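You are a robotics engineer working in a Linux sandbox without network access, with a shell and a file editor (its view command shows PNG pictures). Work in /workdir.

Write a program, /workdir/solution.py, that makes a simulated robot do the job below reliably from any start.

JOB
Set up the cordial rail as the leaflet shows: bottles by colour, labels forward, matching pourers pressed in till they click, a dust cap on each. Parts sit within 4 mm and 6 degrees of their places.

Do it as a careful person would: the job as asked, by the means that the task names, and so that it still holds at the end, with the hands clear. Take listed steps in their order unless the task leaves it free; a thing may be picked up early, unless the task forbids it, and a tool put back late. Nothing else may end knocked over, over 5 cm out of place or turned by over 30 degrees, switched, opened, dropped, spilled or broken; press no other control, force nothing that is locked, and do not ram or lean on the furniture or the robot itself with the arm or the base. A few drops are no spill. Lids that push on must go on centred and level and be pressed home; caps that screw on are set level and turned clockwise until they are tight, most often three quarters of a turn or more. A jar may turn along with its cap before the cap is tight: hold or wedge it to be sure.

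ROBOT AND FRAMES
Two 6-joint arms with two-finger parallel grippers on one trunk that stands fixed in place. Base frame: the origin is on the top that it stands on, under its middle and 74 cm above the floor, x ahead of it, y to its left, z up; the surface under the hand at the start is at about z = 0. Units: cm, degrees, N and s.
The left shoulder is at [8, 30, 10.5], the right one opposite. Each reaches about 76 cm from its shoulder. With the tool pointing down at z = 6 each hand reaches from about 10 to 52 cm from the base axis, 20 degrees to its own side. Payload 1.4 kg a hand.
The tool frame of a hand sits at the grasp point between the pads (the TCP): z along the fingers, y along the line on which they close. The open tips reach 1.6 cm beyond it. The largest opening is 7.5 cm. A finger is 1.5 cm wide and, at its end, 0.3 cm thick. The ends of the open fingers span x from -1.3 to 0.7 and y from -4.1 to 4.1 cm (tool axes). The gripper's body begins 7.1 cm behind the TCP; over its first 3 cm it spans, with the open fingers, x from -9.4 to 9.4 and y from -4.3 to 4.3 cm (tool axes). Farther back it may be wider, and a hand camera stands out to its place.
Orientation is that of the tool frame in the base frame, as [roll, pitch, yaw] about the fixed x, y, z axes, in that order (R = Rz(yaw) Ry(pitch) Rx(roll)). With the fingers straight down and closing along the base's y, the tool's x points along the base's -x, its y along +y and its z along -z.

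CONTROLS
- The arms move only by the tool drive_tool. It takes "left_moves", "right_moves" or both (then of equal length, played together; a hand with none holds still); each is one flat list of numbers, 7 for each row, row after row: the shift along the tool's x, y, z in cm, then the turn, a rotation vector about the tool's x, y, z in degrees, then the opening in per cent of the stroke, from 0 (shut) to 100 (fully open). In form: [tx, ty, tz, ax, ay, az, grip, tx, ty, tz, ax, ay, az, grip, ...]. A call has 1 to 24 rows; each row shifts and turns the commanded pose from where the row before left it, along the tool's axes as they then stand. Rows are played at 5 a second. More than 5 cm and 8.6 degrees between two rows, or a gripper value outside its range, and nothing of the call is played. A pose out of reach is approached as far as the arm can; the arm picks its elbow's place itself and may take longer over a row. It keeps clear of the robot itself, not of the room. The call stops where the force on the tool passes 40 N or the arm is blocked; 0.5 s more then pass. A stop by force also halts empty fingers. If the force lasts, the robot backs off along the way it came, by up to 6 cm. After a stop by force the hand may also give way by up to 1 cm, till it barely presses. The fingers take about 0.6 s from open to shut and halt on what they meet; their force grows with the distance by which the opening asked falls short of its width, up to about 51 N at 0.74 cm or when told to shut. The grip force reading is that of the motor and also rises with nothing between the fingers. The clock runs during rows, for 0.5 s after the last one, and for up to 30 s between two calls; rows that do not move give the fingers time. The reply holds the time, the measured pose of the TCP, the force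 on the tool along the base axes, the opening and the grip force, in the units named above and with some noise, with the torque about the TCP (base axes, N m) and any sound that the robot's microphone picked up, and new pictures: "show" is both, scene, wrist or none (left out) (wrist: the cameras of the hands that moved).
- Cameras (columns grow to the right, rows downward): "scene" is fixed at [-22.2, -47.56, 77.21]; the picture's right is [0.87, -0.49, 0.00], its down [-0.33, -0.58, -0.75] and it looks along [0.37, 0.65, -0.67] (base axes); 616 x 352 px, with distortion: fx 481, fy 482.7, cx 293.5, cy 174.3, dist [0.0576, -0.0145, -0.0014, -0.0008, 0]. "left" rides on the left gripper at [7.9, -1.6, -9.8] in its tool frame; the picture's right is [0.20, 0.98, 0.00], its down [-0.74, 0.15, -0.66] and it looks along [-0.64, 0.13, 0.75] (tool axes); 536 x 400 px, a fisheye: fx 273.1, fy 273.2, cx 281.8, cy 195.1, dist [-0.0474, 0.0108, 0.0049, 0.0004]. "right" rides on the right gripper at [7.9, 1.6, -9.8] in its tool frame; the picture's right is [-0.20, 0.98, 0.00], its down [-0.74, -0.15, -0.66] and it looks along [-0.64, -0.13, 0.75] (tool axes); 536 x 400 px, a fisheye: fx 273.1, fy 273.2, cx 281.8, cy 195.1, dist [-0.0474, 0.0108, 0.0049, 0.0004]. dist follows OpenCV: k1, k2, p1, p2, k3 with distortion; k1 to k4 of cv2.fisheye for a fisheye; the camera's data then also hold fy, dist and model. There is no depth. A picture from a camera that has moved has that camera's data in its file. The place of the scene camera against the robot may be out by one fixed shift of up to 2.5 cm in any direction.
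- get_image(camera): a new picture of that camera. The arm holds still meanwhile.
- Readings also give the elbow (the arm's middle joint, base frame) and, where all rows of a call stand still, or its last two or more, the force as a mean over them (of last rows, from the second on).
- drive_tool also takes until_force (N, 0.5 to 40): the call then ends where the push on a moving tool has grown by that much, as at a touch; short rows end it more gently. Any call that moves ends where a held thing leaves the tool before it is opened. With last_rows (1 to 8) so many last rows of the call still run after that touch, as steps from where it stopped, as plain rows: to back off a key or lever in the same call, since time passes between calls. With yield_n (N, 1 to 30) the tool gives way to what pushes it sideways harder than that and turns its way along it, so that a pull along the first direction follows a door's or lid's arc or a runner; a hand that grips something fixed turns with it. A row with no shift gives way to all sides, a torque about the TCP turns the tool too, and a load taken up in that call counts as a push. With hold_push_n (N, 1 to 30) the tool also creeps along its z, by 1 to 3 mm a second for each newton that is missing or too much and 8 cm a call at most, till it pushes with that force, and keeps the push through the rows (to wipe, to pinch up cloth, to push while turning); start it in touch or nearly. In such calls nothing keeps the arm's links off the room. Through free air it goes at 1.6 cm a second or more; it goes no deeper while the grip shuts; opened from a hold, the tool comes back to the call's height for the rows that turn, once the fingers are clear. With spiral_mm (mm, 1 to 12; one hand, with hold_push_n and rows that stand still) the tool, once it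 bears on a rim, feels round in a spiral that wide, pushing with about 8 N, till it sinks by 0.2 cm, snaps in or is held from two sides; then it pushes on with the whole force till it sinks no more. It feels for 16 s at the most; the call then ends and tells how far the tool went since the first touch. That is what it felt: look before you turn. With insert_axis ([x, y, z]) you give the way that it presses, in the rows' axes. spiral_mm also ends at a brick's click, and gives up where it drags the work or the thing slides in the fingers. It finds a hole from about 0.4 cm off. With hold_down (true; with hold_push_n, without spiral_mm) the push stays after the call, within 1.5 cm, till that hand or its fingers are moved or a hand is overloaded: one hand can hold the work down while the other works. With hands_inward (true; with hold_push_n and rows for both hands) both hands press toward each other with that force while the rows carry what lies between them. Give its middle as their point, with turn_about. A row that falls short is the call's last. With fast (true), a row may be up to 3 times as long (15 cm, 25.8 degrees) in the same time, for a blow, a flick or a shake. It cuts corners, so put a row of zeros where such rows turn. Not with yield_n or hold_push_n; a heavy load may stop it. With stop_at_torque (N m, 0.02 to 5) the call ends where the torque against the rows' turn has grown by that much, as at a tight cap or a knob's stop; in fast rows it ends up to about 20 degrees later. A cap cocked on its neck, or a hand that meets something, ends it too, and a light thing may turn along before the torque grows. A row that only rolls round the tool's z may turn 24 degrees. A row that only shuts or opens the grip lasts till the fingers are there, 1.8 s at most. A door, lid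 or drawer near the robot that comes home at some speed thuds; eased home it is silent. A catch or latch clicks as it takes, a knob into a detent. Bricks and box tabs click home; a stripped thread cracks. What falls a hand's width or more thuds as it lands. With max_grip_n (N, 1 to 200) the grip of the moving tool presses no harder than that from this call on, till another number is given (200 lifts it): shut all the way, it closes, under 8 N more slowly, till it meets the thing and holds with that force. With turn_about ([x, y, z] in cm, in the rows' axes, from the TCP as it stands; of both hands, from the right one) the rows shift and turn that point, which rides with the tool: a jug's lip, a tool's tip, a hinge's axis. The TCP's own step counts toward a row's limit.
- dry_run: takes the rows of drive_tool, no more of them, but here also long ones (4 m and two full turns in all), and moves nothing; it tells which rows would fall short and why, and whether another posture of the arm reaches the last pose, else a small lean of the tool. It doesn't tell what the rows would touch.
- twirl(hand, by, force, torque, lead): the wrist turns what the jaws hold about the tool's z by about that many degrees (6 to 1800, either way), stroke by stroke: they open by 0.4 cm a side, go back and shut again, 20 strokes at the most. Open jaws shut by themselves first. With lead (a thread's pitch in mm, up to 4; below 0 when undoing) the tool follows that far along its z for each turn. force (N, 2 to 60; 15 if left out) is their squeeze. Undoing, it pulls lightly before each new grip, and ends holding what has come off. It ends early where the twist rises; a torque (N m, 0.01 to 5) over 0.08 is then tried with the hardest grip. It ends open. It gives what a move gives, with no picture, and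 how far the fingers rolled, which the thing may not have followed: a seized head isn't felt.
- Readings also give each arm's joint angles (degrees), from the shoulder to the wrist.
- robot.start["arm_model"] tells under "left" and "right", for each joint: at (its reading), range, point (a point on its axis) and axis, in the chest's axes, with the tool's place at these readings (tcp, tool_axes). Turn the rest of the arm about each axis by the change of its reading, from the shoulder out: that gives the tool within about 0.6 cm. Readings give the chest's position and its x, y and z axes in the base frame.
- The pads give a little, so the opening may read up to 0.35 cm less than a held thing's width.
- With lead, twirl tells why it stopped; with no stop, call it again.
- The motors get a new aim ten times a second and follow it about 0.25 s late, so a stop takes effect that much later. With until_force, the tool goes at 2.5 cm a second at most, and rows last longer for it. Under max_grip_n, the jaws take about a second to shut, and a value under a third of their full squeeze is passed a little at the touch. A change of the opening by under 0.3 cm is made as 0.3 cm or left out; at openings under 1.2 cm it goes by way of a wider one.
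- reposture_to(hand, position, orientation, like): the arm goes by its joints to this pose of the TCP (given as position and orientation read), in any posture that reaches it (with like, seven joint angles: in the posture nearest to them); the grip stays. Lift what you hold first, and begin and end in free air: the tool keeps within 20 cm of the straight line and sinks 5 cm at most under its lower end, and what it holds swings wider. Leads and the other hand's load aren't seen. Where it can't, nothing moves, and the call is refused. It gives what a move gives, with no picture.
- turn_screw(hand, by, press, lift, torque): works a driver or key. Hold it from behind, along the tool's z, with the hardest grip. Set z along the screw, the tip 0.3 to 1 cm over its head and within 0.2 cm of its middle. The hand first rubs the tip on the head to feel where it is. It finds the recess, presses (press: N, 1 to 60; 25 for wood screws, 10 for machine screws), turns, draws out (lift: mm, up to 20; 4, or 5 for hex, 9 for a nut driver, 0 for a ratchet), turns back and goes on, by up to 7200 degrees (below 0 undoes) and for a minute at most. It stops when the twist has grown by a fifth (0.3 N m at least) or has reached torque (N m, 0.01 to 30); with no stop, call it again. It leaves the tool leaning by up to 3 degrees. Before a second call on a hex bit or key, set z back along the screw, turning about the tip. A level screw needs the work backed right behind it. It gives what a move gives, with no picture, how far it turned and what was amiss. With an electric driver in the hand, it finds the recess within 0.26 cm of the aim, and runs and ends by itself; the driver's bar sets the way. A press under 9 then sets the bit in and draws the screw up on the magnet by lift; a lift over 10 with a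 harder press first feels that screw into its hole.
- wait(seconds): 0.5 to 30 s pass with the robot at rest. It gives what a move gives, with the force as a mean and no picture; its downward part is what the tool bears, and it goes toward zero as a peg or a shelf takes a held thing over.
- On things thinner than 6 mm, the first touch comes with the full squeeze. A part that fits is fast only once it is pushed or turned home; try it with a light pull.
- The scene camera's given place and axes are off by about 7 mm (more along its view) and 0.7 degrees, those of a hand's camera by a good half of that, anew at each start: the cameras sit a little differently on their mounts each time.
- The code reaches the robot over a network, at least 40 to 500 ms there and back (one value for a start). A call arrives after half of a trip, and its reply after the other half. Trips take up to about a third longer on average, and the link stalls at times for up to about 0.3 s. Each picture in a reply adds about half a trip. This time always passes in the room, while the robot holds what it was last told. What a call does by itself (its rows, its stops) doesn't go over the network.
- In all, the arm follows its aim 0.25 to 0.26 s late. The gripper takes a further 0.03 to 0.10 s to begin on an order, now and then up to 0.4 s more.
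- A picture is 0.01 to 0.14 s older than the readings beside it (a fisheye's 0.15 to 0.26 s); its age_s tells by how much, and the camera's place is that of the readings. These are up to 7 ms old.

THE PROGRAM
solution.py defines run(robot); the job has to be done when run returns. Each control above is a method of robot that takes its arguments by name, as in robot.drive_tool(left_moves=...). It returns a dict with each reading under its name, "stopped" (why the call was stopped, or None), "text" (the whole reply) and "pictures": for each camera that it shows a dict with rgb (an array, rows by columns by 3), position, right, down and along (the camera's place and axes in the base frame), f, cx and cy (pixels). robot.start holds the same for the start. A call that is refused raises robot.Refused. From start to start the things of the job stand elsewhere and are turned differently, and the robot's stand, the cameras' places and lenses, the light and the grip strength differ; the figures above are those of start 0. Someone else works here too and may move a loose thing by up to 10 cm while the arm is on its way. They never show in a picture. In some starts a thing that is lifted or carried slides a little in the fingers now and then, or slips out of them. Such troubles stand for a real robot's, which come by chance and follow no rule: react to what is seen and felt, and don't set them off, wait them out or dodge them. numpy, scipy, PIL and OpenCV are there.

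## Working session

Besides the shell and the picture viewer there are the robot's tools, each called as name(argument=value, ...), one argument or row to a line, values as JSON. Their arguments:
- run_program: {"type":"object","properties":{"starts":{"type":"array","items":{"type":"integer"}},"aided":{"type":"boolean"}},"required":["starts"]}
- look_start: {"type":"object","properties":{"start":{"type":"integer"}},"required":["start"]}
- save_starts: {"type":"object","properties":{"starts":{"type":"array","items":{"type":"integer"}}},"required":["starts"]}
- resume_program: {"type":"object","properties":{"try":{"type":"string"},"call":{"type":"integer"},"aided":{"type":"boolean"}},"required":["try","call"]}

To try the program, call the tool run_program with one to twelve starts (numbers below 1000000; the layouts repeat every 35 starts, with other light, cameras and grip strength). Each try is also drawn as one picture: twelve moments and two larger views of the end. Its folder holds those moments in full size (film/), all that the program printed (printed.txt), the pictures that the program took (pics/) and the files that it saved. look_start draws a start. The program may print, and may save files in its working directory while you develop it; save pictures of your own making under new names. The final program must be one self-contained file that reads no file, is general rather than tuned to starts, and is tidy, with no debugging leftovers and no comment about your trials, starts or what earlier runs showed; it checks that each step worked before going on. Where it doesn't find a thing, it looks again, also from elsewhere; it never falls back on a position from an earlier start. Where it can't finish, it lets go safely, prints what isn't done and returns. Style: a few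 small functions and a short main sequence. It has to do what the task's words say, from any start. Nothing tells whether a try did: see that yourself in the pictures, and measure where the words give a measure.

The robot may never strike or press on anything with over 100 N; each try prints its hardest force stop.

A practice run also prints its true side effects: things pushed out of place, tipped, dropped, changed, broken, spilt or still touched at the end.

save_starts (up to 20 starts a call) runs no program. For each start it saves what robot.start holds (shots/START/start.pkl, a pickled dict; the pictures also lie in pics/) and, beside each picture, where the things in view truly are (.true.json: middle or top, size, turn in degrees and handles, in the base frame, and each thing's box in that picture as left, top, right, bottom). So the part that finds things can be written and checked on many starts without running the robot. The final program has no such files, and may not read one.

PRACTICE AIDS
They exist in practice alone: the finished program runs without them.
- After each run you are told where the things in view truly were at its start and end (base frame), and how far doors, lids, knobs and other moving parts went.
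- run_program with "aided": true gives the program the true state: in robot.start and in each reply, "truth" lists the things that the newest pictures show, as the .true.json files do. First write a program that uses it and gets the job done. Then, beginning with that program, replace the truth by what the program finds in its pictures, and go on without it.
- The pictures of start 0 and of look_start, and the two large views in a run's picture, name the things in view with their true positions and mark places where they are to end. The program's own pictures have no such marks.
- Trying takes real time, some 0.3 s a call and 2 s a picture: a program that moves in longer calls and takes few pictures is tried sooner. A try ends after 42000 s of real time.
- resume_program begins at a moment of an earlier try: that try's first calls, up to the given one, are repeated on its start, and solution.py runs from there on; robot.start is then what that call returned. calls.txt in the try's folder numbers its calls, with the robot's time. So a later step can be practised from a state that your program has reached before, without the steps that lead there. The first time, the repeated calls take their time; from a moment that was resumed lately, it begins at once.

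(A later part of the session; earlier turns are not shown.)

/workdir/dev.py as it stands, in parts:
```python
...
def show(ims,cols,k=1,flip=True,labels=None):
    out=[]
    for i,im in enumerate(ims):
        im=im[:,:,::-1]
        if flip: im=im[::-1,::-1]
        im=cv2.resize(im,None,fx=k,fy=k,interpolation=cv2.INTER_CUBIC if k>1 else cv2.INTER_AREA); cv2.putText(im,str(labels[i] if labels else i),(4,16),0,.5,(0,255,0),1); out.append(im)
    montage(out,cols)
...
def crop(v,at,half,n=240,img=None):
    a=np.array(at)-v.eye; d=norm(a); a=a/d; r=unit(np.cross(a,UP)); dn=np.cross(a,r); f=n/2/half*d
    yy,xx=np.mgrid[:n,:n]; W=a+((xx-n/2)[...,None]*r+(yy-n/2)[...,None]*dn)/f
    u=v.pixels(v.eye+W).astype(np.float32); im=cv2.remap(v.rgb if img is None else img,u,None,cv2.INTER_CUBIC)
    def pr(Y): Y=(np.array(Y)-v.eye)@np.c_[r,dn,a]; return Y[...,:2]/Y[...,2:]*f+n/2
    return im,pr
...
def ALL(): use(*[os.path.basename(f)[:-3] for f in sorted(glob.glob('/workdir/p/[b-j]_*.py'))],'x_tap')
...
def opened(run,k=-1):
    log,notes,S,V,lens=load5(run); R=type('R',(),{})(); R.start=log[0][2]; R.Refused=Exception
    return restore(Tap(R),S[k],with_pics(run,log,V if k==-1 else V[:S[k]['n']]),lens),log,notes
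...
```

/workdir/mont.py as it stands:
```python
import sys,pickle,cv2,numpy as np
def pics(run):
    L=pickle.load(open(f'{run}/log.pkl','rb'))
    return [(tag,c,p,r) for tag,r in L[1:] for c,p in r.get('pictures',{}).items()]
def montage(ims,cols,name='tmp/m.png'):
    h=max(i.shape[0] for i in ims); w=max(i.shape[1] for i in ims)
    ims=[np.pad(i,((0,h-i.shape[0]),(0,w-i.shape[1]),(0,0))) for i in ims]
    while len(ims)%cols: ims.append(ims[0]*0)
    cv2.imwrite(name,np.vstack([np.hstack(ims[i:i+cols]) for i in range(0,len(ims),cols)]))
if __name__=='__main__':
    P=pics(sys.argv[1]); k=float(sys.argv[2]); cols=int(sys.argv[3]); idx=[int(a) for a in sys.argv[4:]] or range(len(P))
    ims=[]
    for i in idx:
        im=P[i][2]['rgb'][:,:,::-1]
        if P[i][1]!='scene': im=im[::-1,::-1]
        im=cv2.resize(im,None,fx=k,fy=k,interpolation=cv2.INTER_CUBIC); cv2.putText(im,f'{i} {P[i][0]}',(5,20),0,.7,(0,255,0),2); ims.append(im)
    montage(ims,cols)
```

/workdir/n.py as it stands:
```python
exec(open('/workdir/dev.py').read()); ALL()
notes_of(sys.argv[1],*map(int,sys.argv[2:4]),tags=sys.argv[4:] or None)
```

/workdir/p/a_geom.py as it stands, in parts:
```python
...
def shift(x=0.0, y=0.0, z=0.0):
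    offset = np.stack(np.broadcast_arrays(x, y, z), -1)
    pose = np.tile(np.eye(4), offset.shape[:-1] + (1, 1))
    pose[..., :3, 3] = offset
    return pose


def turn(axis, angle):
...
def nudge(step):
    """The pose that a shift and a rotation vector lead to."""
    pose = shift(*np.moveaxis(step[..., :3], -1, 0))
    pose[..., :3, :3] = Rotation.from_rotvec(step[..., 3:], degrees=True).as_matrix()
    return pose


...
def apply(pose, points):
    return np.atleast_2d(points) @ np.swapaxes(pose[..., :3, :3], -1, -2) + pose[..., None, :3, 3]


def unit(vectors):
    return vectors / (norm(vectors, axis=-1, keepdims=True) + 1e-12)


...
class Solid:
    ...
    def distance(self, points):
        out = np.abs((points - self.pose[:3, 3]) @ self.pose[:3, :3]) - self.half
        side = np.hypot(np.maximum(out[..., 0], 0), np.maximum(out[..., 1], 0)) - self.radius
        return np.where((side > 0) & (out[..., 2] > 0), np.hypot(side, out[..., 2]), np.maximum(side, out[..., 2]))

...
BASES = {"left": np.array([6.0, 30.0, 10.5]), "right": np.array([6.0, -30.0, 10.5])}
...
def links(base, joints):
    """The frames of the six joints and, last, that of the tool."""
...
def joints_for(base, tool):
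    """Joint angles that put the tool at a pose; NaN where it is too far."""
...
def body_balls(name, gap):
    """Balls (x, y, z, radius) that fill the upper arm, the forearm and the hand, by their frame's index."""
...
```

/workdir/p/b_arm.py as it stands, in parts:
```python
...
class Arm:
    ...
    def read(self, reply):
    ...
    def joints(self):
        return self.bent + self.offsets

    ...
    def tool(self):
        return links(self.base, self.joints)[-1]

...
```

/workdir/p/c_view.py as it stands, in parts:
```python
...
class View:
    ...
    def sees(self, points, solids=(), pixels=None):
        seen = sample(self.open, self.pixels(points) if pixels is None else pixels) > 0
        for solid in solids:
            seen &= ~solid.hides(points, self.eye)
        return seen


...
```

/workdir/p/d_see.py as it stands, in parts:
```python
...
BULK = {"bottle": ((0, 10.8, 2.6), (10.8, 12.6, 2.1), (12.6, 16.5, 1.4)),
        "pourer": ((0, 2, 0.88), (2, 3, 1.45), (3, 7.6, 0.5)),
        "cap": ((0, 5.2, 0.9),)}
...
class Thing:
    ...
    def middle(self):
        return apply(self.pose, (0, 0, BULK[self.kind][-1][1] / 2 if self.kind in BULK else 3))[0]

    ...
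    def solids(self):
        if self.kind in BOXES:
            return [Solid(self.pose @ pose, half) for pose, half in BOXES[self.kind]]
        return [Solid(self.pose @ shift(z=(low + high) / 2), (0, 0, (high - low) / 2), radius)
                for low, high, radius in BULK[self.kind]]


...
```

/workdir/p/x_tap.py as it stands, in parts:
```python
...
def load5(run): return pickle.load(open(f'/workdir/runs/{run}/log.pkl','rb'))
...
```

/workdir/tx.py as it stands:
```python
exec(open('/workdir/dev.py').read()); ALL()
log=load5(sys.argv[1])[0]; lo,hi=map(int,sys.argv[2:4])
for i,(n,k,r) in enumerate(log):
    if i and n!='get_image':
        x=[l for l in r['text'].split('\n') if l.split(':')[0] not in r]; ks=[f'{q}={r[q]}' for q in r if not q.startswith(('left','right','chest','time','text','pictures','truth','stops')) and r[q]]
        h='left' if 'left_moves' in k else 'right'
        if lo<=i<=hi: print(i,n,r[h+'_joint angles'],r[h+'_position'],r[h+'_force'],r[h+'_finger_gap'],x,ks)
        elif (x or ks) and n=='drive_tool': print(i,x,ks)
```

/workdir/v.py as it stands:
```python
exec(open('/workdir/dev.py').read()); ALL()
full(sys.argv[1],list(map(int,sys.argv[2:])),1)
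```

View /workdir/tmp/m.png

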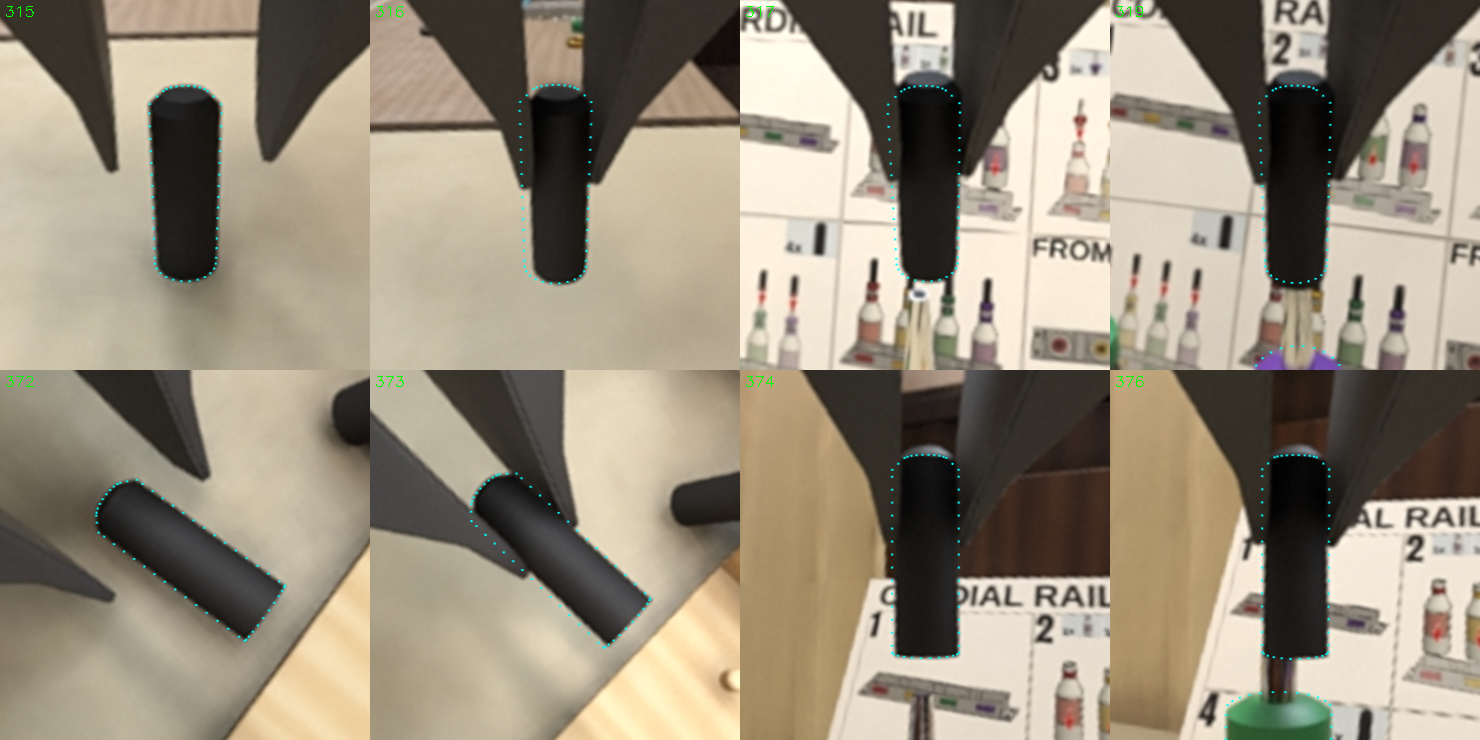

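```bash
cd /workdir && export OMP_NUM_THREADS=1; cat > short.py <<'E'
exec(open('/workdir/dev.py').read()); ALL()
for run in sys.argv[1:]:
    log=load5(run)[0]
    for i,(n,k,r) in enumerate(log):
        if n=='drive_tool' and (r['stopped'] or 'out of reach' in r['text']):
            h='left' if 'left_moves' in k else 'right'
            print(run,i,h,r[h+'_joint angles'],r[h+'_position'],[l[:260] for l in r['text'].split('\n') if 'out of reach' in l or 'stopped in' in l])
E
python3 short.py 023_start12 023_start0 023_start2 023_start4 | head -20; python3 n.py 023_start12 1633 1670 | cut -c1-190
```

```text
023_start12 169 right [60.9, 37.8, 0.0, 60.2, 28.6, 97.8, 8.6] [36.52, 21.59, 16.18] ['stopped in row 10 (right hand): the held thing left the tool; the commanded pose is now the measured one']
023_start12 852 left [-147.5, -27.0, 0.0, 99.5, 80.1, 65.8, 102.5] [-6.81, 50.87, 29.08] ['left hand out of reach, approached as far as the arm can: row 8 (row 8: joint 1 at its end (1 is at the shoulder); short by 1.8 cm and 4.0 degrees)']
023_start12 1033 left [-147.6, -27.2, 0.0, 99.5, 80.6, 65.7, 103.0] [-6.67, 50.77, 29.09] ['left hand out of reach, approached as far as the arm can: row 9 (row 9: joint 1 at its end (1 is at the shoulder); short by 1.0 cm and 2.0 degrees)']
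023_start12 1090 right [-147.4, -26.8, 0.0, 99.8, 78.7, 61.8, 104.7] [-6.5, -51.79, 29.87] ['right hand out of reach, approached as far as the arm can: row 8 (row 8: joint 1 at its end (1 is at the shoulder); short by 0.4 cm and 1.0 degrees)']
023_start12 1180 left [-147.3, -27.3, 0.0, 99.5, 80.2, 66.1, 102.1] [-6.65, 50.78, 29.09] ['left hand out of reach, approached as far as the arm can: row 9 (row 9: joint 1 at its end (1 is at the shoulder); short by 1.1 cm and 2.0 degrees)']
023_start12 1204 left [-147.4, -26.7, 0.0, 100.1, 79.5, 65.8, 101.9] [-6.88, 51.0, 28.74] ['left hand out of reach, approached as far as the arm can: row 9 (row 9: joint 1 at its end (1 is at the shoulder); short by 0.9 cm and 2.0 degrees)']
023_start12 1228 left [-147.3, -26.9, 0.0, 99.4, 80.2, 66.0, 102.3] [-6.76, 50.89, 29.04] ['left hand out of reach, approached as far as the arm can: row 9 (row 9: joint 1 at its end (1 is at the shoulder); short by 1.1 cm and 2.0 degrees)']
023_start12 1664 right [33.6, 6.7, 0.0, 116.4, 56.4, 90.1, -6.9] [26.93, -16.79, 4.32] ['stopped in row 3 (right hand): the arm was blocked (forearm on something outside); the commanded pose is now the measured one']
023_start12 1970 right [-147.3, -27.5, 0.0, 100.2, 78.5, 61.6, 105.1] [-6.27, -51.74, 29.96] ['right hand out of reach, approached as far as the arm can: row 7 (row 7: joint 1 at its end (1 is at the shoulder); short by 1.0 cm and 2.0 degrees)']
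023_start0 297 left [-75.4, 5.6, 0.0, 93.8, 84.2, 118.3, 95.3] [9.32, 58.74, 14.58] ['stopped in row 9 (left hand): the held thing left the tool; the commanded pose is now the measured one']
023_start0 1251 left [49.5, -37.2, 0.0, 97.4, 87.1, 109.3, 26.0] [17.78, 21.88, 26.8] ['left hand out of reach, approached as far as the arm can: row 10 (row 10: joint 4 at its end (1 is at the shoulder); short by 0.4 cm and 0.0 degrees)']
023_start2 1526 right [56.5, 31.6, 0.0, 52.9, 41.8, 76.4, -13.9] [34.67, 18.56, 23.82] ['stopped in row 4 (right hand): the arm was blocked; the commanded pose is now the measured one']
023_start4 1293 left [63.7, -5.4, 0.0, 135.2, 66.9, 114.3, -62.7] [21.62, 21.88, 6.24] ['stopped in row 9 (left hand): the held thing left the tool; the commanded pose is now the measured one']
1633 examine cap v391 1 | true [21.8, -20.9, 0.9] t89 y-51 err [-0.26 -0.02  0.07] tilt 92.7
1633 ends cap v391 [np.float64(0.6112649310483481), np.float64(0.5939696523073402)] | true [21.8, -20.9, 0.9] t89 y-51 err [-0.26 -0.02  0.07] tilt 92.7
1633 move cap 6.48 right 0 80 True
1644 refit cap v395 0.78 0.78079003 | true [21.8, -20.9, 0.9] t89 y-51 err [-0.21  0.19  0.1 ] tilt 91.3
1654 refit cap v396 0.89 0.71153843 | true [21.8, -20.9, 0.9] t89 y-51 err [-0.54 -0.07 -0.11] tilt 91.4
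1664 setback  stopped in row 3 (right hand): the arm was blocked (forearm on something outside); the commanded pose is now the measured one
1666 state  30 cap 2361 215
1669 examine cap v397 1 | true [21.8, -20.9, 0.9] t89 y-51 err [-0.25  0.35  0.31] tilt 90.4
```

```bash
cd /workdir && export OMP_NUM_THREADS=1; for s in 2 4 0; do echo == $s; python3 n.py 023_start$s 0 9999 move setback | cut -c1-100 | uniq -f1 -c | cut -c6-; done
```

```text
== 2
 1 83 move yellow bottle 0.80 right 0 30 True
 1 196 move purple bottle 1.18 left 0 30 True
 1 267 move purple bottle 0.74 right 0 30 True
 1 324 move red bottle 1.19 left 0 30 True
10 480 setback  the green bottle cannot be looked at
 1 506 move green bottle 6.26 left 1 30 True
 1 568 move red pourer 3.05 left 0 40 True
 1 638 move green pourer 6.37 right 0 70 True
 1 684 move green bottle 5.44 left 0 60 True
 1 768 move purple pourer 5.48 right 0 80 True
 1 855 move yellow pourer 13.31 right 0 -70 False
 1 871 setback  the yellow pourer cannot be set down as it is held
 1 891 move yellow pourer 10.82 right 0 90 True
 1 901 setback  the yellow pourer is not where it was
 1 924 move yellow pourer 6.61 right 0 90 True
 1 971 move yellow bottle 5.14 left 0 60 True
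 1 1014 move yellow bottle 4.98 left 0 60 True
 1 1102 move cap 3.01 left 0 40 True
 1 1171 move cap 2.79 left 0 40 True
 1 1246 move cap 3.41 right 0 40 True
 1 1316 move cap 8.39 right 0 10 False
 1 1360 move cap 2.71 left 0 40 True
 1 1526 setback  stopped in row 4 (right hand): the arm was blocked; the commanded pose is now the meas
 1 1610 move green bottle 5.41 left 0 60 True
== 4
 1 79 move red bottle 1.12 left 0 30 True
 1 144 move green bottle 1.91 left 0 30 True
 1 220 move yellow bottle 4.00 right 0 40 True
 1 280 move yellow bottle 3.78 left 1 30 True
 1 327 move purple bottle 5.46 left 1 50 True
 1 493 setback  the purple bottle does not go in
 1 522 move purple bottle 4.59 left 1 50 True
 1 687 move red pourer 3.91 right 0 40 True
 1 770 move red bottle 3.58 left 0 60 True
 1 817 move red bottle 3.55 left 0 60 True
 1 859 move red bottle 4.17 left 0 60 True
 1 907 move red bottle 3.92 left 0 60 True
 1 954 move yellow pourer 7.52 right 0 100 True
 1 1053 move green pourer 6.53 right 0 60 True
 1 1152 move purple pourer 14.15 right 0 -90 False
 1 1170 setback  the purple pourer is not between the fingers
 1 1187 move purple pourer 15.06 right 0 -70 False
 1 1209 setback  the purple pourer is not between the fingers
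 1 1225 move purple pourer 17.00 right 1 -50 False
 1 1271 move purple pourer 4.91 left 0 60 True
 1 1293 setback  stopped in row 9 (left hand): the held thing left the tool; the commanded pose is now 
 1 1312 move purple pourer 6.66 left 0 90 True
 1 1408 move cap 2.75 left 0 40 True
 1 1504 move cap 3.11 right 0 40 True
 1 1579 move cap 3.27 right 0 40 True
 1 1661 move cap 3.67 right 0 40 True
== 0
 1 78 move purple bottle 1.70 left 0 30 True
 1 146 move red bottle 3.45 left 0 30 True
 1 208 move red bottle 2.32 left 0 30 True
 1 272 move green bottle 8.22 left 0 30 True
 1 297 setback  stopped in row 9 (left hand): the held thing left the tool; the commanded pose is now t
 1 316 move yellow bottle 8.34 left 0 30 False
 1 373 move yellow bottle 2.08 left 0 30 True
 1 435 move yellow bottle 2.55 right 0 50 True
 1 484 move green bottle 11.67 left 0 30 False
 1 536 move green bottle 3.12 left 0 30 True
 1 594 move green bottle 3.86 right 1 40 True
 1 636 move green bottle 3.85 right 1 40 True
 1 686 move green pourer 4.21 left 0 40 True
 1 786 move red pourer 4.36 left 0 40 True
 1 882 move red bottle 11.93 left 1 40 True
 1 931 move yellow pourer 6.28 right 0 90 True
 1 1022 move purple pourer 6.18 right 0 90 True
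 1 1112 move cap 3.09 right 0 40 True
 1 1187 move cap 4.40 left 0 40 True
 1 1251 setback  the left arm fell short
 1 1303 move cap 5.27 left 0 40 True
 1 1406 move cap inf left 0 -130 True
 1 1406 setback  no hand can get at the cap
 1 1416 move cap inf left 0 -130 True
 1 1416 setback  no hand can get at the cap
 1 1425 move cap inf left 0 -130 True
 1 1425 setback  no hand can get at the cap
 1 1436 move cap inf left 0 -130 True
 1 1436 setback  no hand can get at the cap
 1 1444 move cap inf left 0 -130 True
 1 1444 setback  no hand can get at the cap
 1 1452 move cap inf left 0 -130 True
 1 1452 setback  no hand can get at the cap
 1 1460 move cap inf left 0 -130 True
 1 1460 setback  no hand can get at the cap
 1 1468 move cap inf left 0 -130 True
 1 1468 setback  no hand can get at the cap
 1 1477 move cap inf left 0 -130 True
 1 1477 setback  no hand can get at the cap
```

```bash
cd /workdir && export OMP_NUM_THREADS=1; python3 n.py 023_start4 327 500 gripped held down setback | cut -c1-170 | head -14; python3 n.py 023_start4 760 950 inspect move | grep bottle | cut -c1-170; python3 n.py 023_start4 1150 1300 gripped held down setback refit | cut -c1-170 | head -24;  python3 tx.py 023_start2 1522 1527 | tail -6 | cut -c1-200; python3 n.py 023_start2 1500 1530 | cut -c1-150 | tail -4
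```

```text
351 gripped purple bottle 2.85
354 held purple bottle v84 0.81 2.82 | true [38.7, 19.2, 12.5] t1 y34 err [ 0.13  0.34 -0.07] tilt 1.7
359 held purple bottle v85 0.83 2.62 | true [35.9, -17.2, 13.1] t4 y-84 err [ 0.43 -0.38  0.03] tilt 6.3
364 held purple bottle v86 0.86 2.62 | true [34.9, -17.5, 12.9] t2 y-82 err [ 0.33 -0.31  0.01] tilt 0.3
376 held purple bottle v87 0.87 2.62 | true [35.3, -17.9, 11.9] t3 y-80 err [ 0.26 -0.21  0.  ] tilt 1.4
376 down purple bottle [-0.05 -0.23  2.88] [-0.37  0.75  1.5   0.74 -0.59 -0.07]
378 held purple bottle v88 0.87 2.62 | true [35.0, -17.4, 13.1] t4 y-80 err [ 0.37 -0.27  0.01] tilt 2.4
386 held purple bottle v89 0.86 2.62 | true [35.2, -17.4, 12.7] t3 y-82 err [ 0.34 -0.36  0.17] tilt 1.2
397 held purple bottle v90 0.83 2.59 | true [35.5, -17.8, 11.9] t4 y-80 err [ 0.37 -0.29  0.02] tilt 2.3
397 down purple bottle [ 0.38 -0.01  2.86] [-0.33 -0.49  2.02  0.2  -0.86  0.44]
399 held purple bottle v91 0.83 2.59 | true [35.3, -17.3, 13.1] t4 y-80 err [ 0.41 -0.45  0.03] tilt 3.3
403 held purple bottle v92 0.80 2.56 | true [35.1, -16.9, 12.8] t2 y-79 err [ 0.37 -0.5   0.23] tilt 1.3
415 held purple bottle v93 0.77 2.56 | true [35.3, -17.2, 11.9] t1 y-83 err [ 0.33 -0.46  0.09] tilt 1.4
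415 down purple bottle [ 0.28 -0.06  2.97] [ 0.35 -0.31  1.35  0.36 -0.86  0.43]
770 inspect red bottle v155 0.60 [ 0.25 -0.06  4.22] -85.36 | true [36.1, 7.5, 8.8] t0 y-88 err [-0.2   0.2  -0.15] tilt 1.0
770 move red bottle 3.58 left 0 60 True
817 inspect red bottle v162 0.63 [0.07 0.07 3.59] -86.23 | true [35.9, 7.7, 8.8] t0 y-88 err [-0.2   0.3   0.17] tilt 1.1
817 move red bottle 3.55 left 0 60 True
859 inspect red bottle v169 0.76 [ 0.45 -0.37  1.25] -88.42 | true [36.0, 7.8, 8.8] t0 y-89 err [-0.31  0.27 -0.06] tilt 0.9
859 move red bottle 4.17 left 0 60 True
907 inspect red bottle v176 0.69 [ 0.31 -0.33 10.2 ] -79.21 | true [36.1, 7.7, 8.8] t0 y-80 err [-0.02  0.1  -0.05] tilt 0.6
907 move red bottle 3.92 left 0 60 True
945 inspect red bottle v183 0.57 [ 0.25 -0.19  2.33] -86.87 | true [36.0, 7.7, 8.8] t0 y-88 err [-0.02  0.17 -0.16] tilt 0.3
1156 refit purple pourer v223 0.73 0.61075056 | true [41.8, -39.7, 1.5] t90 y-178 err [ 0.44 -0.19 -0.58] tilt 87.9
1160 refit purple pourer v224 0.58 0.58935577 | true [41.8, -40.0, 1.4] t90 y-89 err [ 0.53  0.05 -0.27] tilt 86.7
1170 gripped purple pourer 2.59
1170 setback  the purple pourer is not between the fingers
1193 refit purple pourer v230 0.65 0.51645064 | true [41.9, -40.0, 1.4] t90 y-89 err [ 0.17 -0.17 -0.15] tilt 87.4
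1195 refit purple pourer v231 0.67 0.40976548 | true [41.9, -40.0, 1.4] t90 y-89 err [ 0.16 -0.12 -0.19] tilt 87.6
1209 gripped purple pourer 0.00
1209 setback  the purple pourer is not between the fingers
1231 refit purple pourer v237 0.78 0.53218555 | true [41.9, -40.0, 1.4] t90 y-89 err [ 0.2  -0.18  0.  ] tilt 87.4
1235 refit purple pourer v238 0.56 0.32778904 | true [41.9, -40.0, 1.4] t90 y-89 err [ 0.12 -0.17  0.02] tilt 87.1
1243 gripped purple pourer 0.86
1245 held purple pourer v239 0.50 0.86 | true [41.8, -39.4, 5.1] t89 y-86 err [ 0.01 -0.2   0.12] tilt 86.6
1250 held purple pourer v240 0.50 0.86 | true [21.5, 20.8, 4.6] t92 y-163 err [-0.6   0.09  0.47] tilt 89.5
1260 held purple pourer v241 0.50 0.86 | true [21.6, 21.4, 1.4] t93 y-138 err [-0.62  0.17  0.4 ] tilt 90.5
1260 down purple pourer [0.06 0.21 0.38] [-0.36  1.23  1.65 -1.39 -0.61  0.26]
1263 refit purple pourer v242 0.67 0.30769232 | true [21.5, 21.6, 1.5] t90 y141 err [-0.33  0.34  0.35] tilt 90.6
1284 refit purple pourer v248 0.71 0.7536232 | true [21.5, 21.6, 1.5] t90 y141 err [-0.07 -0.35  0.3 ] tilt 87.3
1288 refit purple pourer v249 0.65 0.7538505 | true [21.5, 21.6, 1.5] t90 y141 err [-0.08 -0.45  0.41] tilt 86.8
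1292 gripped purple pourer 0.86
1293 setback  stopped in row 9 (left hand): the held thing left the tool; the commanded pose is now the measured one
1522 drive_tool [56.5, 31.8, 0.0, 53.1, 42.2, 76.0, -13.9] [34.49, 18.49, 23.35] [0.3, 2.1, 15.9] 1.67 [] []
1523 drive_tool [56.5, 31.8, 0.0, 53.5, 42.3, 75.9, -13.9] [34.41, 18.45, 23.03] [0.1, -0.4, 17.6] 1.67 [] []
1524 drive_tool [56.6, 31.9, 0.0, 53.5, 42.4, 75.8, -13.8] [34.31, 18.49, 22.91] [1.3, 0.8, 20.9] 1.67 [] []
1525 drive_tool [56.6, 32.5, 0.0, 53.7, 42.4, 75.6, -13.8] [34.36, 18.57, 22.25] [1.6, 1.1, 22.7] 1.67 [] []
1526 drive_tool [56.5, 31.6, 0.0, 52.9, 41.8, 76.4, -13.9] [34.67, 18.56, 23.82] [1.2, -0.3, 3.2] 1.67 [] ['stopped=stopped in row 4 (right hand): the arm was blocked; the commanded pose is now the me
1527 drive_tool [56.5, 31.5, 0.0, 52.9, 41.5, 76.3, -13.9] [34.69, 18.64, 24.01] [0.5, 0.6, 1.2] 1.67 [] []
1508 refit cap v297 0.66 0.6746235 | true [35.8, 17.6, 20.8] t1 y-42 err [0.15 0.17 0.35] tilt 1.6
1517 gripped cap 1.67
1526 setback  stopped in row 4 (right hand): the arm was blocked; the commanded pose is now the measured one
1530 state  34 cap 2457 225
```

```bash
cd /workdir && export OMP_NUM_THREADS=1; cat > tmp/q.py <<'E'
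exec(open('/workdir/dev.py').read()); ALL()
for run,k,call,h in (('023_start12',29,1664,1),('023_start2',None,1526,1)):
    log,notes,S,V,lens=load5(run)
    k=max(i for i,s in enumerate(S) if s['call']<call)
    B,log,notes=opened(run,k); arm=B.arms[h]
    for c in range(call-3,call+1):
        if log[c][0]=='get_image': continue
        for a in B.arms: a.read(log[c][2])
        fr=links(arm.base,arm.joints); out=[]
        for idx,balls in body_balls(arm.name,arm.gap).items():
            P=apply(fr[idx],balls[:,:3]); 
            d=[((s.distance(P)-balls[:,3]).min(),t.name) for t in [*B.things,*B.fixtures.values()] for s in t.solids()]+[((P[:,2]-balls[:,3]).min(),'table')]
            out.append((idx,[(round(x,1),n) for x,n in sorted(d)[:2]]))
        print(run,c,arm.joints,B.arms[1-h].joints.round(),out)
E
python3 tmp/q.py | sed 's/np.float64//g' | cut -c1-330
```

```text
023_start12 1661 [ 34.01   7.89 116.56  56.29   2.83  -7.  ] [ 35. -51. 116.  -6.  -1.   1.] [(1, [((24.1), 'cap'), ((24.7), 'purple pourer')]), (2, [((4.1), 'cap'), ((4.9), 'green pourer')]), (6, [((-0.2), 'purple bottle'), ((0.1), 'green bottle')])]
023_start12 1662 [ 34.02   7.83 116.96  55.94   2.83  -6.99] [ 35. -51. 116.  -6.  -1.   1.] [(1, [((24.1), 'cap'), ((24.7), 'purple pourer')]), (2, [((4.1), 'cap'), ((4.8), 'green pourer')]), (6, [((-0.2), 'purple bottle'), ((0.1), 'green bottle')])]
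023_start12 1663 [ 34.03   7.93 117.08  55.9    2.85  -7.09] [ 35. -51. 116.  -6.  -1.   1.] [(1, [((24.0), 'cap'), ((24.6), 'purple pourer')]), (2, [((4.0), 'cap'), ((4.8), 'green pourer')]), (6, [((-0.2), 'purple bottle'), ((0.1), 'green bottle')])]
023_start12 1664 [ 34.14   7.1  116.66  55.78   2.67  -6.98] [ 35. -51. 116.  -6.  -0.   1.] [(1, [((24.3), 'cap'), ((24.9), 'purple pourer')]), (2, [((4.4), 'cap'), ((5.2), 'purple pourer')]), (6, [((-0.1), 'purple bottle'), ((0.1), 'green bottle')])]
023_start2 1523 [ 55.86  32.6   53.92  46.87 -15.91 -13.25] [ 35. -50. 116.  -6.   0.  -0.] [(1, [((18.0), 'cap'), ((18.8), 'purple pourer')]), (2, [((13.6), 'cap'), ((14.5), 'cap')]), (6, [((-0.4), 'cap'), ((0.1), 'red pourer')])]
023_start2 1524 [ 55.93  32.63  54.08  46.83 -16.04 -13.19] [ 35. -50. 116.  -6.   0.  -0.] [(1, [((18.0), 'cap'), ((18.8), 'purple pourer')]), (2, [((13.5), 'cap'), ((14.4), 'cap')]), (6, [((-0.5), 'cap'), ((-0.0), 'red pourer')])]
023_start2 1525 [ 55.89  33.28  54.1   46.94 -16.17 -13.22] [ 35. -50. 116.  -6.   0.  -0.] [(1, [((17.8), 'cap'), ((18.5), 'purple pourer')]), (2, [((13.1), 'cap'), ((13.9), 'cap')]), (6, [((-0.5), 'cap'), ((0.0), 'red pourer')])]
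023_start2 1526 [ 55.87  32.4   53.23  46.41 -15.35 -13.29] [ 35. -50. 116.  -6.  -0.  -0.] [(1, [((18.1), 'cap'), ((18.8), 'purple pourer')]), (2, [((14.0), 'cap'), ((15.0), 'green pourer')]), (6, [((-0.3), 'cap'), ((0.3), 'red pourer')])]
```

```bash
cd /workdir && export OMP_NUM_THREADS=1; python3 tx.py 023_start12 1640 1664 | grep -v "^[0-9]* \[\]" | cut -c1-130; python3 v.py 023_start12 394 395 396
```

```text
1640 drive_tool [37.5, -4.3, 0.0, 107.0, 76.3, 90.3, 1.9] [22.82, -17.0, 13.2] [-1.1, -0.3, 1.0] 3.56 [] []
1642 drive_tool [34.3, 9.7, 0.0, 109.4, 71.3, 90.5, -5.6] [24.62, -18.02, 7.04] [-1.6, -0.9, 2.7] 3.56 [] []
1643 reposture_to [34.3, 9.7, 0.0, 109.4, 71.2, 90.5, -5.6] [24.66, -17.99, 7.01] [-1.4, -0.2, 1.9] 3.56 [] []
1645 drive_tool [34.0, 9.7, 0.0, 109.4, 71.2, 90.5, -5.9] [24.73, -18.11, 7.0] [-1.1, -0.9, 1.9] 3.56 [] []
1646 drive_tool [33.5, 9.9, 0.0, 109.2, 71.4, 90.4, -6.4] [24.84, -18.27, 7.03] [-2.7, -0.4, 2.5] 3.56 [] []
1647 drive_tool [33.5, 9.9, 0.0, 109.2, 71.5, 90.1, -6.5] [24.79, -18.23, 7.02] [-2.3, -0.4, 3.6] 3.56 [] []
1648 drive_tool [33.5, 9.9, 0.0, 109.2, 71.5, 90.1, -6.5] [24.79, -18.23, 7.02] [-2.0, 0.1, 2.1] 3.56 [] []
1649 drive_tool [33.5, 9.9, 0.0, 109.2, 71.5, 90.1, -6.5] [24.79, -18.23, 7.02] [-2.0, -0.8, 3.1] 3.56 [] []
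1650 drive_tool [33.5, 9.9, 0.0, 109.2, 71.5, 90.1, -6.5] [24.79, -18.23, 7.03] [-1.7, -0.6, 3.5] 3.56 [] []
1651 drive_tool [33.5, 9.9, 0.0, 109.2, 71.5, 90.1, -6.5] [24.79, -18.23, 7.03] [-3.1, 0.3, 3.5] 3.56 [] []
1652 drive_tool [33.5, 9.9, 0.0, 109.2, 71.5, 90.1, -6.5] [24.79, -18.23, 7.03] [-2.2, -0.2, 3.6] 3.56 [] []
1653 drive_tool [33.6, 8.2, 0.0, 114.9, 60.6, 90.2, -6.7] [25.99, -17.38, 4.59] [-2.0, -0.6, 6.0] 3.56 [] []
1655 drive_tool [33.6, 7.4, 0.0, 114.8, 59.9, 90.2, -6.7] [26.37, -17.15, 4.85] [-0.5, 1.1, 4.2] 3.55 [] []
1656 drive_tool [33.6, 7.2, 0.0, 115.2, 59.1, 90.2, -6.7] [26.48, -17.11, 4.71] [-1.4, 1.2, 5.0] 3.55 [] []
1657 drive_tool [33.6, 7.2, 0.0, 115.3, 58.9, 90.3, -6.7] [26.51, -17.1, 4.66] [-1.7, 1.4, 4.3] 3.55 [] []
1658 drive_tool [33.6, 7.2, 0.0, 115.5, 58.6, 90.3, -6.7] [26.54, -17.1, 4.59] [-2.0, 1.9, 4.9] 3.55 [] []
1659 drive_tool [33.5, 7.2, 0.0, 115.7, 58.2, 90.3, -6.8] [26.6, -17.07, 4.5] [-1.3, 0.9, 3.6] 3.56 [] []
1660 drive_tool [33.5, 7.3, 0.0, 115.9, 57.8, 90.4, -6.9] [26.65, -17.06, 4.33] [-2.7, 0.7, 4.6] 3.55 [] []
1661 drive_tool [33.5, 7.5, 0.0, 116.2, 57.0, 90.3, -6.9] [26.75, -17.03, 4.09] [-2.3, 0.5, 5.8] 3.55 [] []
1662 drive_tool [33.5, 7.5, 0.0, 116.6, 56.7, 90.3, -6.9] [26.68, -17.07, 3.95] [-3.5, 1.3, 4.9] 3.55 [] []
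1663 drive_tool [33.5, 7.5, 0.0, 116.8, 56.7, 90.4, -7.0] [26.63, -17.12, 3.87] [-1.7, 1.6, 5.6] 3.55 [] []
1664 drive_tool [33.6, 6.7, 0.0, 116.4, 56.4, 90.1, -6.9] [26.93, -16.79, 4.32] [-1.1, -0.6, 0.2] 3.56 [] ['stopped=stopped in row
```

View /workdir/tmp/m.png

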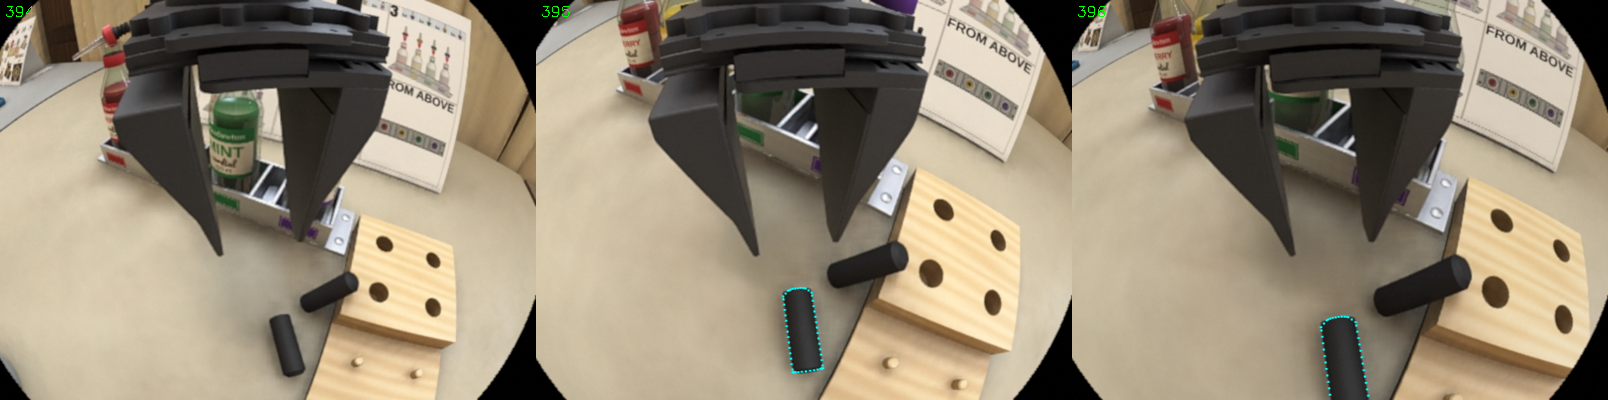

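```bash
cd /workdir && export OMP_NUM_THREADS=1; cat > tmp/q.py <<'E'
exec(open('/workdir/dev.py').read()); ALL()
run='023_start12';h=1
B,log,notes=opened(run,29); arm=B.arms[h]
print(arm.errors)
for c in (1642,1652,1653,1663):
    for a in B.arms: a.read(log[c][2])
    fr=links(arm.base,arm.joints); out=[]
    for idx,balls in body_balls(arm.name,arm.gap).items():
        P=apply(fr[idx],balls[:,:3]); 
        d=[((s.distance(P)-balls[:,3]).min(),t.name,tuple(balls[(s.distance(P)-balls[:,3]).argmin()].round(1).tolist())) for t in [*B.things,*B.fixtures.values()] for s in t.solids()]
        if idx>1: out.append((idx,[(round(float(x),1),n,b) for x,n,b in sorted(d)[:3]]))
    print(c,arm.joints,arm.tool[:3,3],out)
    for t in B.things:
        if t.place and t.colour in(2,3,4) and t.middle[1]<-5: print('   ',t.name,'top in tool',apply(inv(arm.tool),apply(t.pose,(0,0,BULK[t.kind][-1][1])))[0],'in wrist',apply(inv(fr[3]),apply(t.pose,(0,0,BULK[t.kind][-1][1])))[0])
print(np.reshape(log[1652][1]['right_moves'],(-1,7)))
E
python3 tmp/q.py | sed 's/np.float64//g' | cut -c1-420
```

```text
[ 0.4  -0.06 -0.09 -0.55  2.54 -0.06  0.26  0.41  0.63 -0.44  0.16 -0.06 -0.33  0.48  0.43]
1642 [ 34.84  10.07 109.67  70.43   3.06  -5.69] [ 24.75 -17.85   7.18] [(2, [(5.0, 'green pourer', (-0.0, 0.0, 25.2, 4.0)), (5.2, 'cap', (-0.0, 0.0, 25.2, 4.0)), (6.0, 'purple pourer', (-0.0, 0.0, 25.2, 4.0))]), (6, [(0.4, 'purple bottle', (-7.3, -3.2, -6.3, 1.4)), (0.8, 'purple bottle', (-7.3, -3.2, -6.3, 1.4)), (1.3, 'green bottle', (-7.9, 0.0, -8.7, 1.9))])]
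    green bottle top in tool [-12.34  -1.06 -12.29] in wrist [-8.01 -0.5  11.69]
    purple bottle top in tool [ -7.1   -7.51 -11.29] in wrist [-3.43 -7.48 12.32]
    green pourer top in tool [-11.36  -1.25 -17.91] in wrist [-7.05 -0.49  6.07]
    purple pourer top in tool [ -6.14  -7.81 -16.91] in wrist [-2.51 -7.57  6.69]
    cap top in tool [ -5.97  -7.85 -17.75] in wrist [-2.34 -7.58  5.84]
1652 [ 33.98  10.28 109.49  70.56   2.64  -6.53] [ 24.91 -18.07   7.17] [(2, [(4.8, 'cap', (-0.0, 0.0, 25.2, 4.0)), (4.9, 'green pourer', (-0.0, 0.0, 25.2, 4.0)), (5.7, 'purple pourer', (-0.0, 0.0, 25.2, 4.0))]), (6, [(0.1, 'purple bottle', (-7.3, -3.2, -6.3, 1.4)), (0.5, 'purple bottle', (-7.3, -3.2, -6.3, 1.4)), (0.9, 'purple bottle', (-7.9, -2.9, -8.7, 1.9))])]
    green bottle top in tool [-12.32  -0.66 -12.36] in wrist [-7.95  0.05 11.65]
    purple bottle top in tool [ -7.09  -7.12 -11.41] in wrist [-3.48 -7.   12.27]
    green pourer top in tool [-11.33  -0.8  -17.97] in wrist [-6.97  0.06  6.03]
    purple pourer top in tool [ -6.11  -7.36 -17.03] in wrist [-2.54 -7.09  6.65]
    cap top in tool [ -5.94  -7.39 -17.87] in wrist [-2.37 -7.11  5.8 ]
1653 [ 34.16   8.55 115.25  59.75   2.67  -6.75] [ 26.07 -17.24   4.76] [(2, [(4.2, 'cap', (-0.0, 0.0, 25.2, 4.0)), (4.7, 'green pourer', (-0.0, 0.0, 25.2, 4.0)), (5.0, 'purple pourer', (-0.0, 0.0, 25.2, 4.0))]), (6, [(-0.1, 'purple bottle', (-7.3, -3.2, -6.3, 1.4)), (0.4, 'purple bottle', (-7.9, -2.9, -8.7, 1.9)), (0.5, 'green bottle', (-7.9, 0.0, -8.7, 1.9))])]
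    green bottle top in tool [-12.11  -0.81 -13.13] in wrist [-7.75 -0.07 10.87]
    purple bottle top in tool [ -6.78  -7.26 -12.71] in wrist [-3.22 -7.1  10.97]
    green pourer top in tool [-11.78  -1.03 -18.82] in wrist [-7.45 -0.05  5.18]
    purple pourer top in tool [ -6.47  -7.58 -18.4 ] in wrist [-2.95 -7.19  5.27]
    cap top in tool [ -6.4   -7.62 -19.25] in wrist [-2.88 -7.21  4.41]
1663 [ 34.03   7.93 117.08  55.9    2.85  -7.09] [ 26.66 -17.     4.06] [(2, [(4.0, 'cap', (-0.0, 0.0, 25.2, 4.0)), (4.8, 'green pourer', (-0.0, 0.0, 25.2, 4.0)), (4.8, 'purple pourer', (-0.0, 0.0, 25.2, 4.0))]), (6, [(-0.2, 'purple bottle', (-7.3, -3.2, -6.3, 1.4)), (0.1, 'green bottle', (-7.9, 0.0, -8.7, 1.9)), (0.3, 'green bottle', (-7.9, 0.0, -8.7, 1.9))])]
    green bottle top in tool [-12.07  -0.77 -13.26] in wrist [-7.71  0.02 10.75]
    purple bottle top in tool [ -6.72  -7.2  -13.02] in wrist [-3.19 -7.02 10.63]
    green pourer top in tool [-11.99  -1.03 -18.95] in wrist [-7.66  0.03  5.05]
    purple pourer top in tool [ -6.66  -7.57 -18.72] in wrist [-3.18 -7.12  4.93]
    cap top in tool [ -6.63  -7.62 -19.57] in wrist [-3.15 -7.13  4.07]
[[-0. -0.  0. -0. -0. -0. 48.]
 [-0. -0.  0. -0. -0. -0. 48.]
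 [-0. -0.  0. -0. -0. -0. 48.]]
```

```bash
cd /workdir && export OMP_NUM_THREADS=1; cat > cmd.py <<'E'
exec(open('/workdir/dev.py').read()); ALL()
log=load5(sys.argv[1])[0]; lo,hi=map(int,sys.argv[2:4]); C={}
for i,(n,k,r) in enumerate(log[:hi+1]):
    if n=='reposture_to': h=k['hand']; ro,p,y=k['orientation']; C[h]=shift(*k['position'])@turn(Z,y)@turn(Y,p)@turn(X,ro)
    elif n=='drive_tool':
        h='left' if 'left_moves' in k else 'right'
        if h not in C: continue
        for row in np.reshape(k[h+'_moves'],(-1,7)): C[h]=C[h]@nudge(row[:6])
    else: continue
    if i>=lo:
        ro,p,y=r[h+'_orientation']; R=shift(*r[h+'_position'])@turn(Z,y)@turn(Y,p)@turn(X,ro); m=joints_for(BASES[h],R)
        print(i,h[0],m.round(1),'lead',(joints_for(BASES[h],C[h])-m).round(1),r[h+'_force'],r[h+'_ft_torque'],r[h+'_finger_gap'])
E
mv cmd.py lead.py; python3 lead.py 023_start12 1650 1664
```

```text
1650 r [ 33.4   9.9 109.2  71.4   0.1  -6.5] lead [-0.6  3.8  2.3  4.3 -0.5 -0.4] [-1.7, -0.6, 3.5] [0.08, -0.19, -0.03] 3.56
1651 r [ 33.4   9.9 109.2  71.4   0.1  -6.5] lead [-0.6  3.8  2.3  4.3 -0.5 -0.4] [-3.1, 0.3, 3.5] [0.08, -0.17, -0.02] 3.56
1652 r [ 33.4   9.9 109.2  71.4   0.1  -6.5] lead [-0.6  3.8  2.3  4.3 -0.5 -0.4] [-2.2, -0.2, 3.6] [0.1, -0.2, 0.02] 3.56
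1653 r [ 33.6   8.2 115.   60.6   0.1  -6.7] lead [-0.9  5.8  3.8  4.1  1.  -0.5] [-2.0, -0.6, 6.0] [0.12, -0.22, 0.03] 3.56
1655 r [ 33.6   7.4 114.9  59.8   0.1  -6.7] lead [-0.9  3.1  2.8  2.   1.  -0.4] [-0.5, 1.1, 4.2] [0.08, -0.18, 0.0] 3.55
1656 r [ 33.6   7.3 115.2  59.1   0.3  -6.7] lead [-0.9  3.5  2.8  2.9  0.9 -0.5] [-1.4, 1.2, 5.0] [0.11, -0.2, 0.02] 3.55
1657 r [ 33.6   7.3 115.3  58.9   0.3  -6.7] lead [-1.   3.8  3.1  3.2  0.9 -0.4] [-1.7, 1.4, 4.3] [0.1, -0.24, 0.03] 3.55
1658 r [ 33.6   7.2 115.6  58.5   0.4  -6.7] lead [-1.2  4.1  3.2  3.7  0.8 -0.5] [-2.0, 1.9, 4.9] [0.09, -0.24, 0.03] 3.55
1659 r [ 33.6   7.2 115.7  58.1   0.3  -6.8] lead [-1.2  4.4  3.5  4.2  0.8 -0.3] [-1.3, 0.9, 3.6] [0.11, -0.14, 0.0] 3.56
1660 r [ 33.5   7.3 116.   57.7   0.3  -7. ] lead [-1.2  4.6  3.6  4.8  0.8 -0.2] [-2.7, 0.7, 4.6] [0.13, -0.26, 0.02] 3.55
1661 r [ 33.5   7.5 116.3  57.    0.3  -6.9] lead [-1.1  4.7  3.7  5.6  0.8 -0.2] [-2.3, 0.5, 5.8] [0.13, -0.32, 0.08] 3.55
1662 r [ 33.5   7.5 116.7  56.6   0.3  -6.9] lead [-1.2  5.1  3.7  6.1  0.8 -0.2] [-3.5, 1.3, 4.9] [0.14, -0.34, 0.04] 3.55
1663 r [ 33.5   7.6 116.8  56.6   0.3  -7. ] lead [-1.3  5.3  4.   6.2  0.8 -0.1] [-1.7, 1.6, 5.6] [0.14, -0.31, 0.0] 3.55
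1664 r [ 33.6   6.7 116.4  56.4   0.1  -6.9] lead [-1.4  6.5  4.9  6.5  1.  -0.2] [-1.1, -0.6, 0.2] [0.06, -0.11, 0.07] 3.56
```

```bash
cd /workdir && export OMP_NUM_THREADS=1; cat > balls.py <<'E'
exec(open('/workdir/dev.py').read()); ALL()
# other arm as seen by hand cameras
out=[]
for run in ('023_start12','023_start2'):
    B,log,notes=opened(run); C=[]
    for vi,v in enumerate(B.views):
        o=B.arms[v.arm is B.arms[0]]
        c=v.call
        while log[c][0]=='get_image': c-=1
        o.held=None; o.read(log[c][2]); fr=links(o.base,o.joints); p=apply(fr[3],(0,0,8))[0]
        pts=np.vstack([fr[2][:3,3]*.5+fr[3][:3,3]*.5,fr[6][:3,3],p,p+(0,0,8),p-(0,0,8)])
        if v.sees(pts).all(): C.append((norm(p-v.eye),vi,fr,o,p))
    C.sort(key=lambda c:c[0]); print(len(C),[round(c[0]) for c in C[:9]])
    for d,vi,fr,o,p in C[:2]:
        im,pr=crop(B.views[vi],p,26,640)
        for idx,balls in body_balls(o.name,o.gap).items():
            for P,r in zip(apply(fr[idx],balls[:,:3]),balls[:,3]):
                cv2.circle(im,tuple(pr(P).astype(int).tolist()),int(r*320/26*d/((P-B.views[vi].eye)@unit(p-B.views[vi].eye))),(0,255,255),1,cv2.LINE_AA)
        out.append(im)
show(out,2,flip=False)
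E
python3 balls.py
```

```text
4 [63, 63, 63, 63]
1 [52]
```

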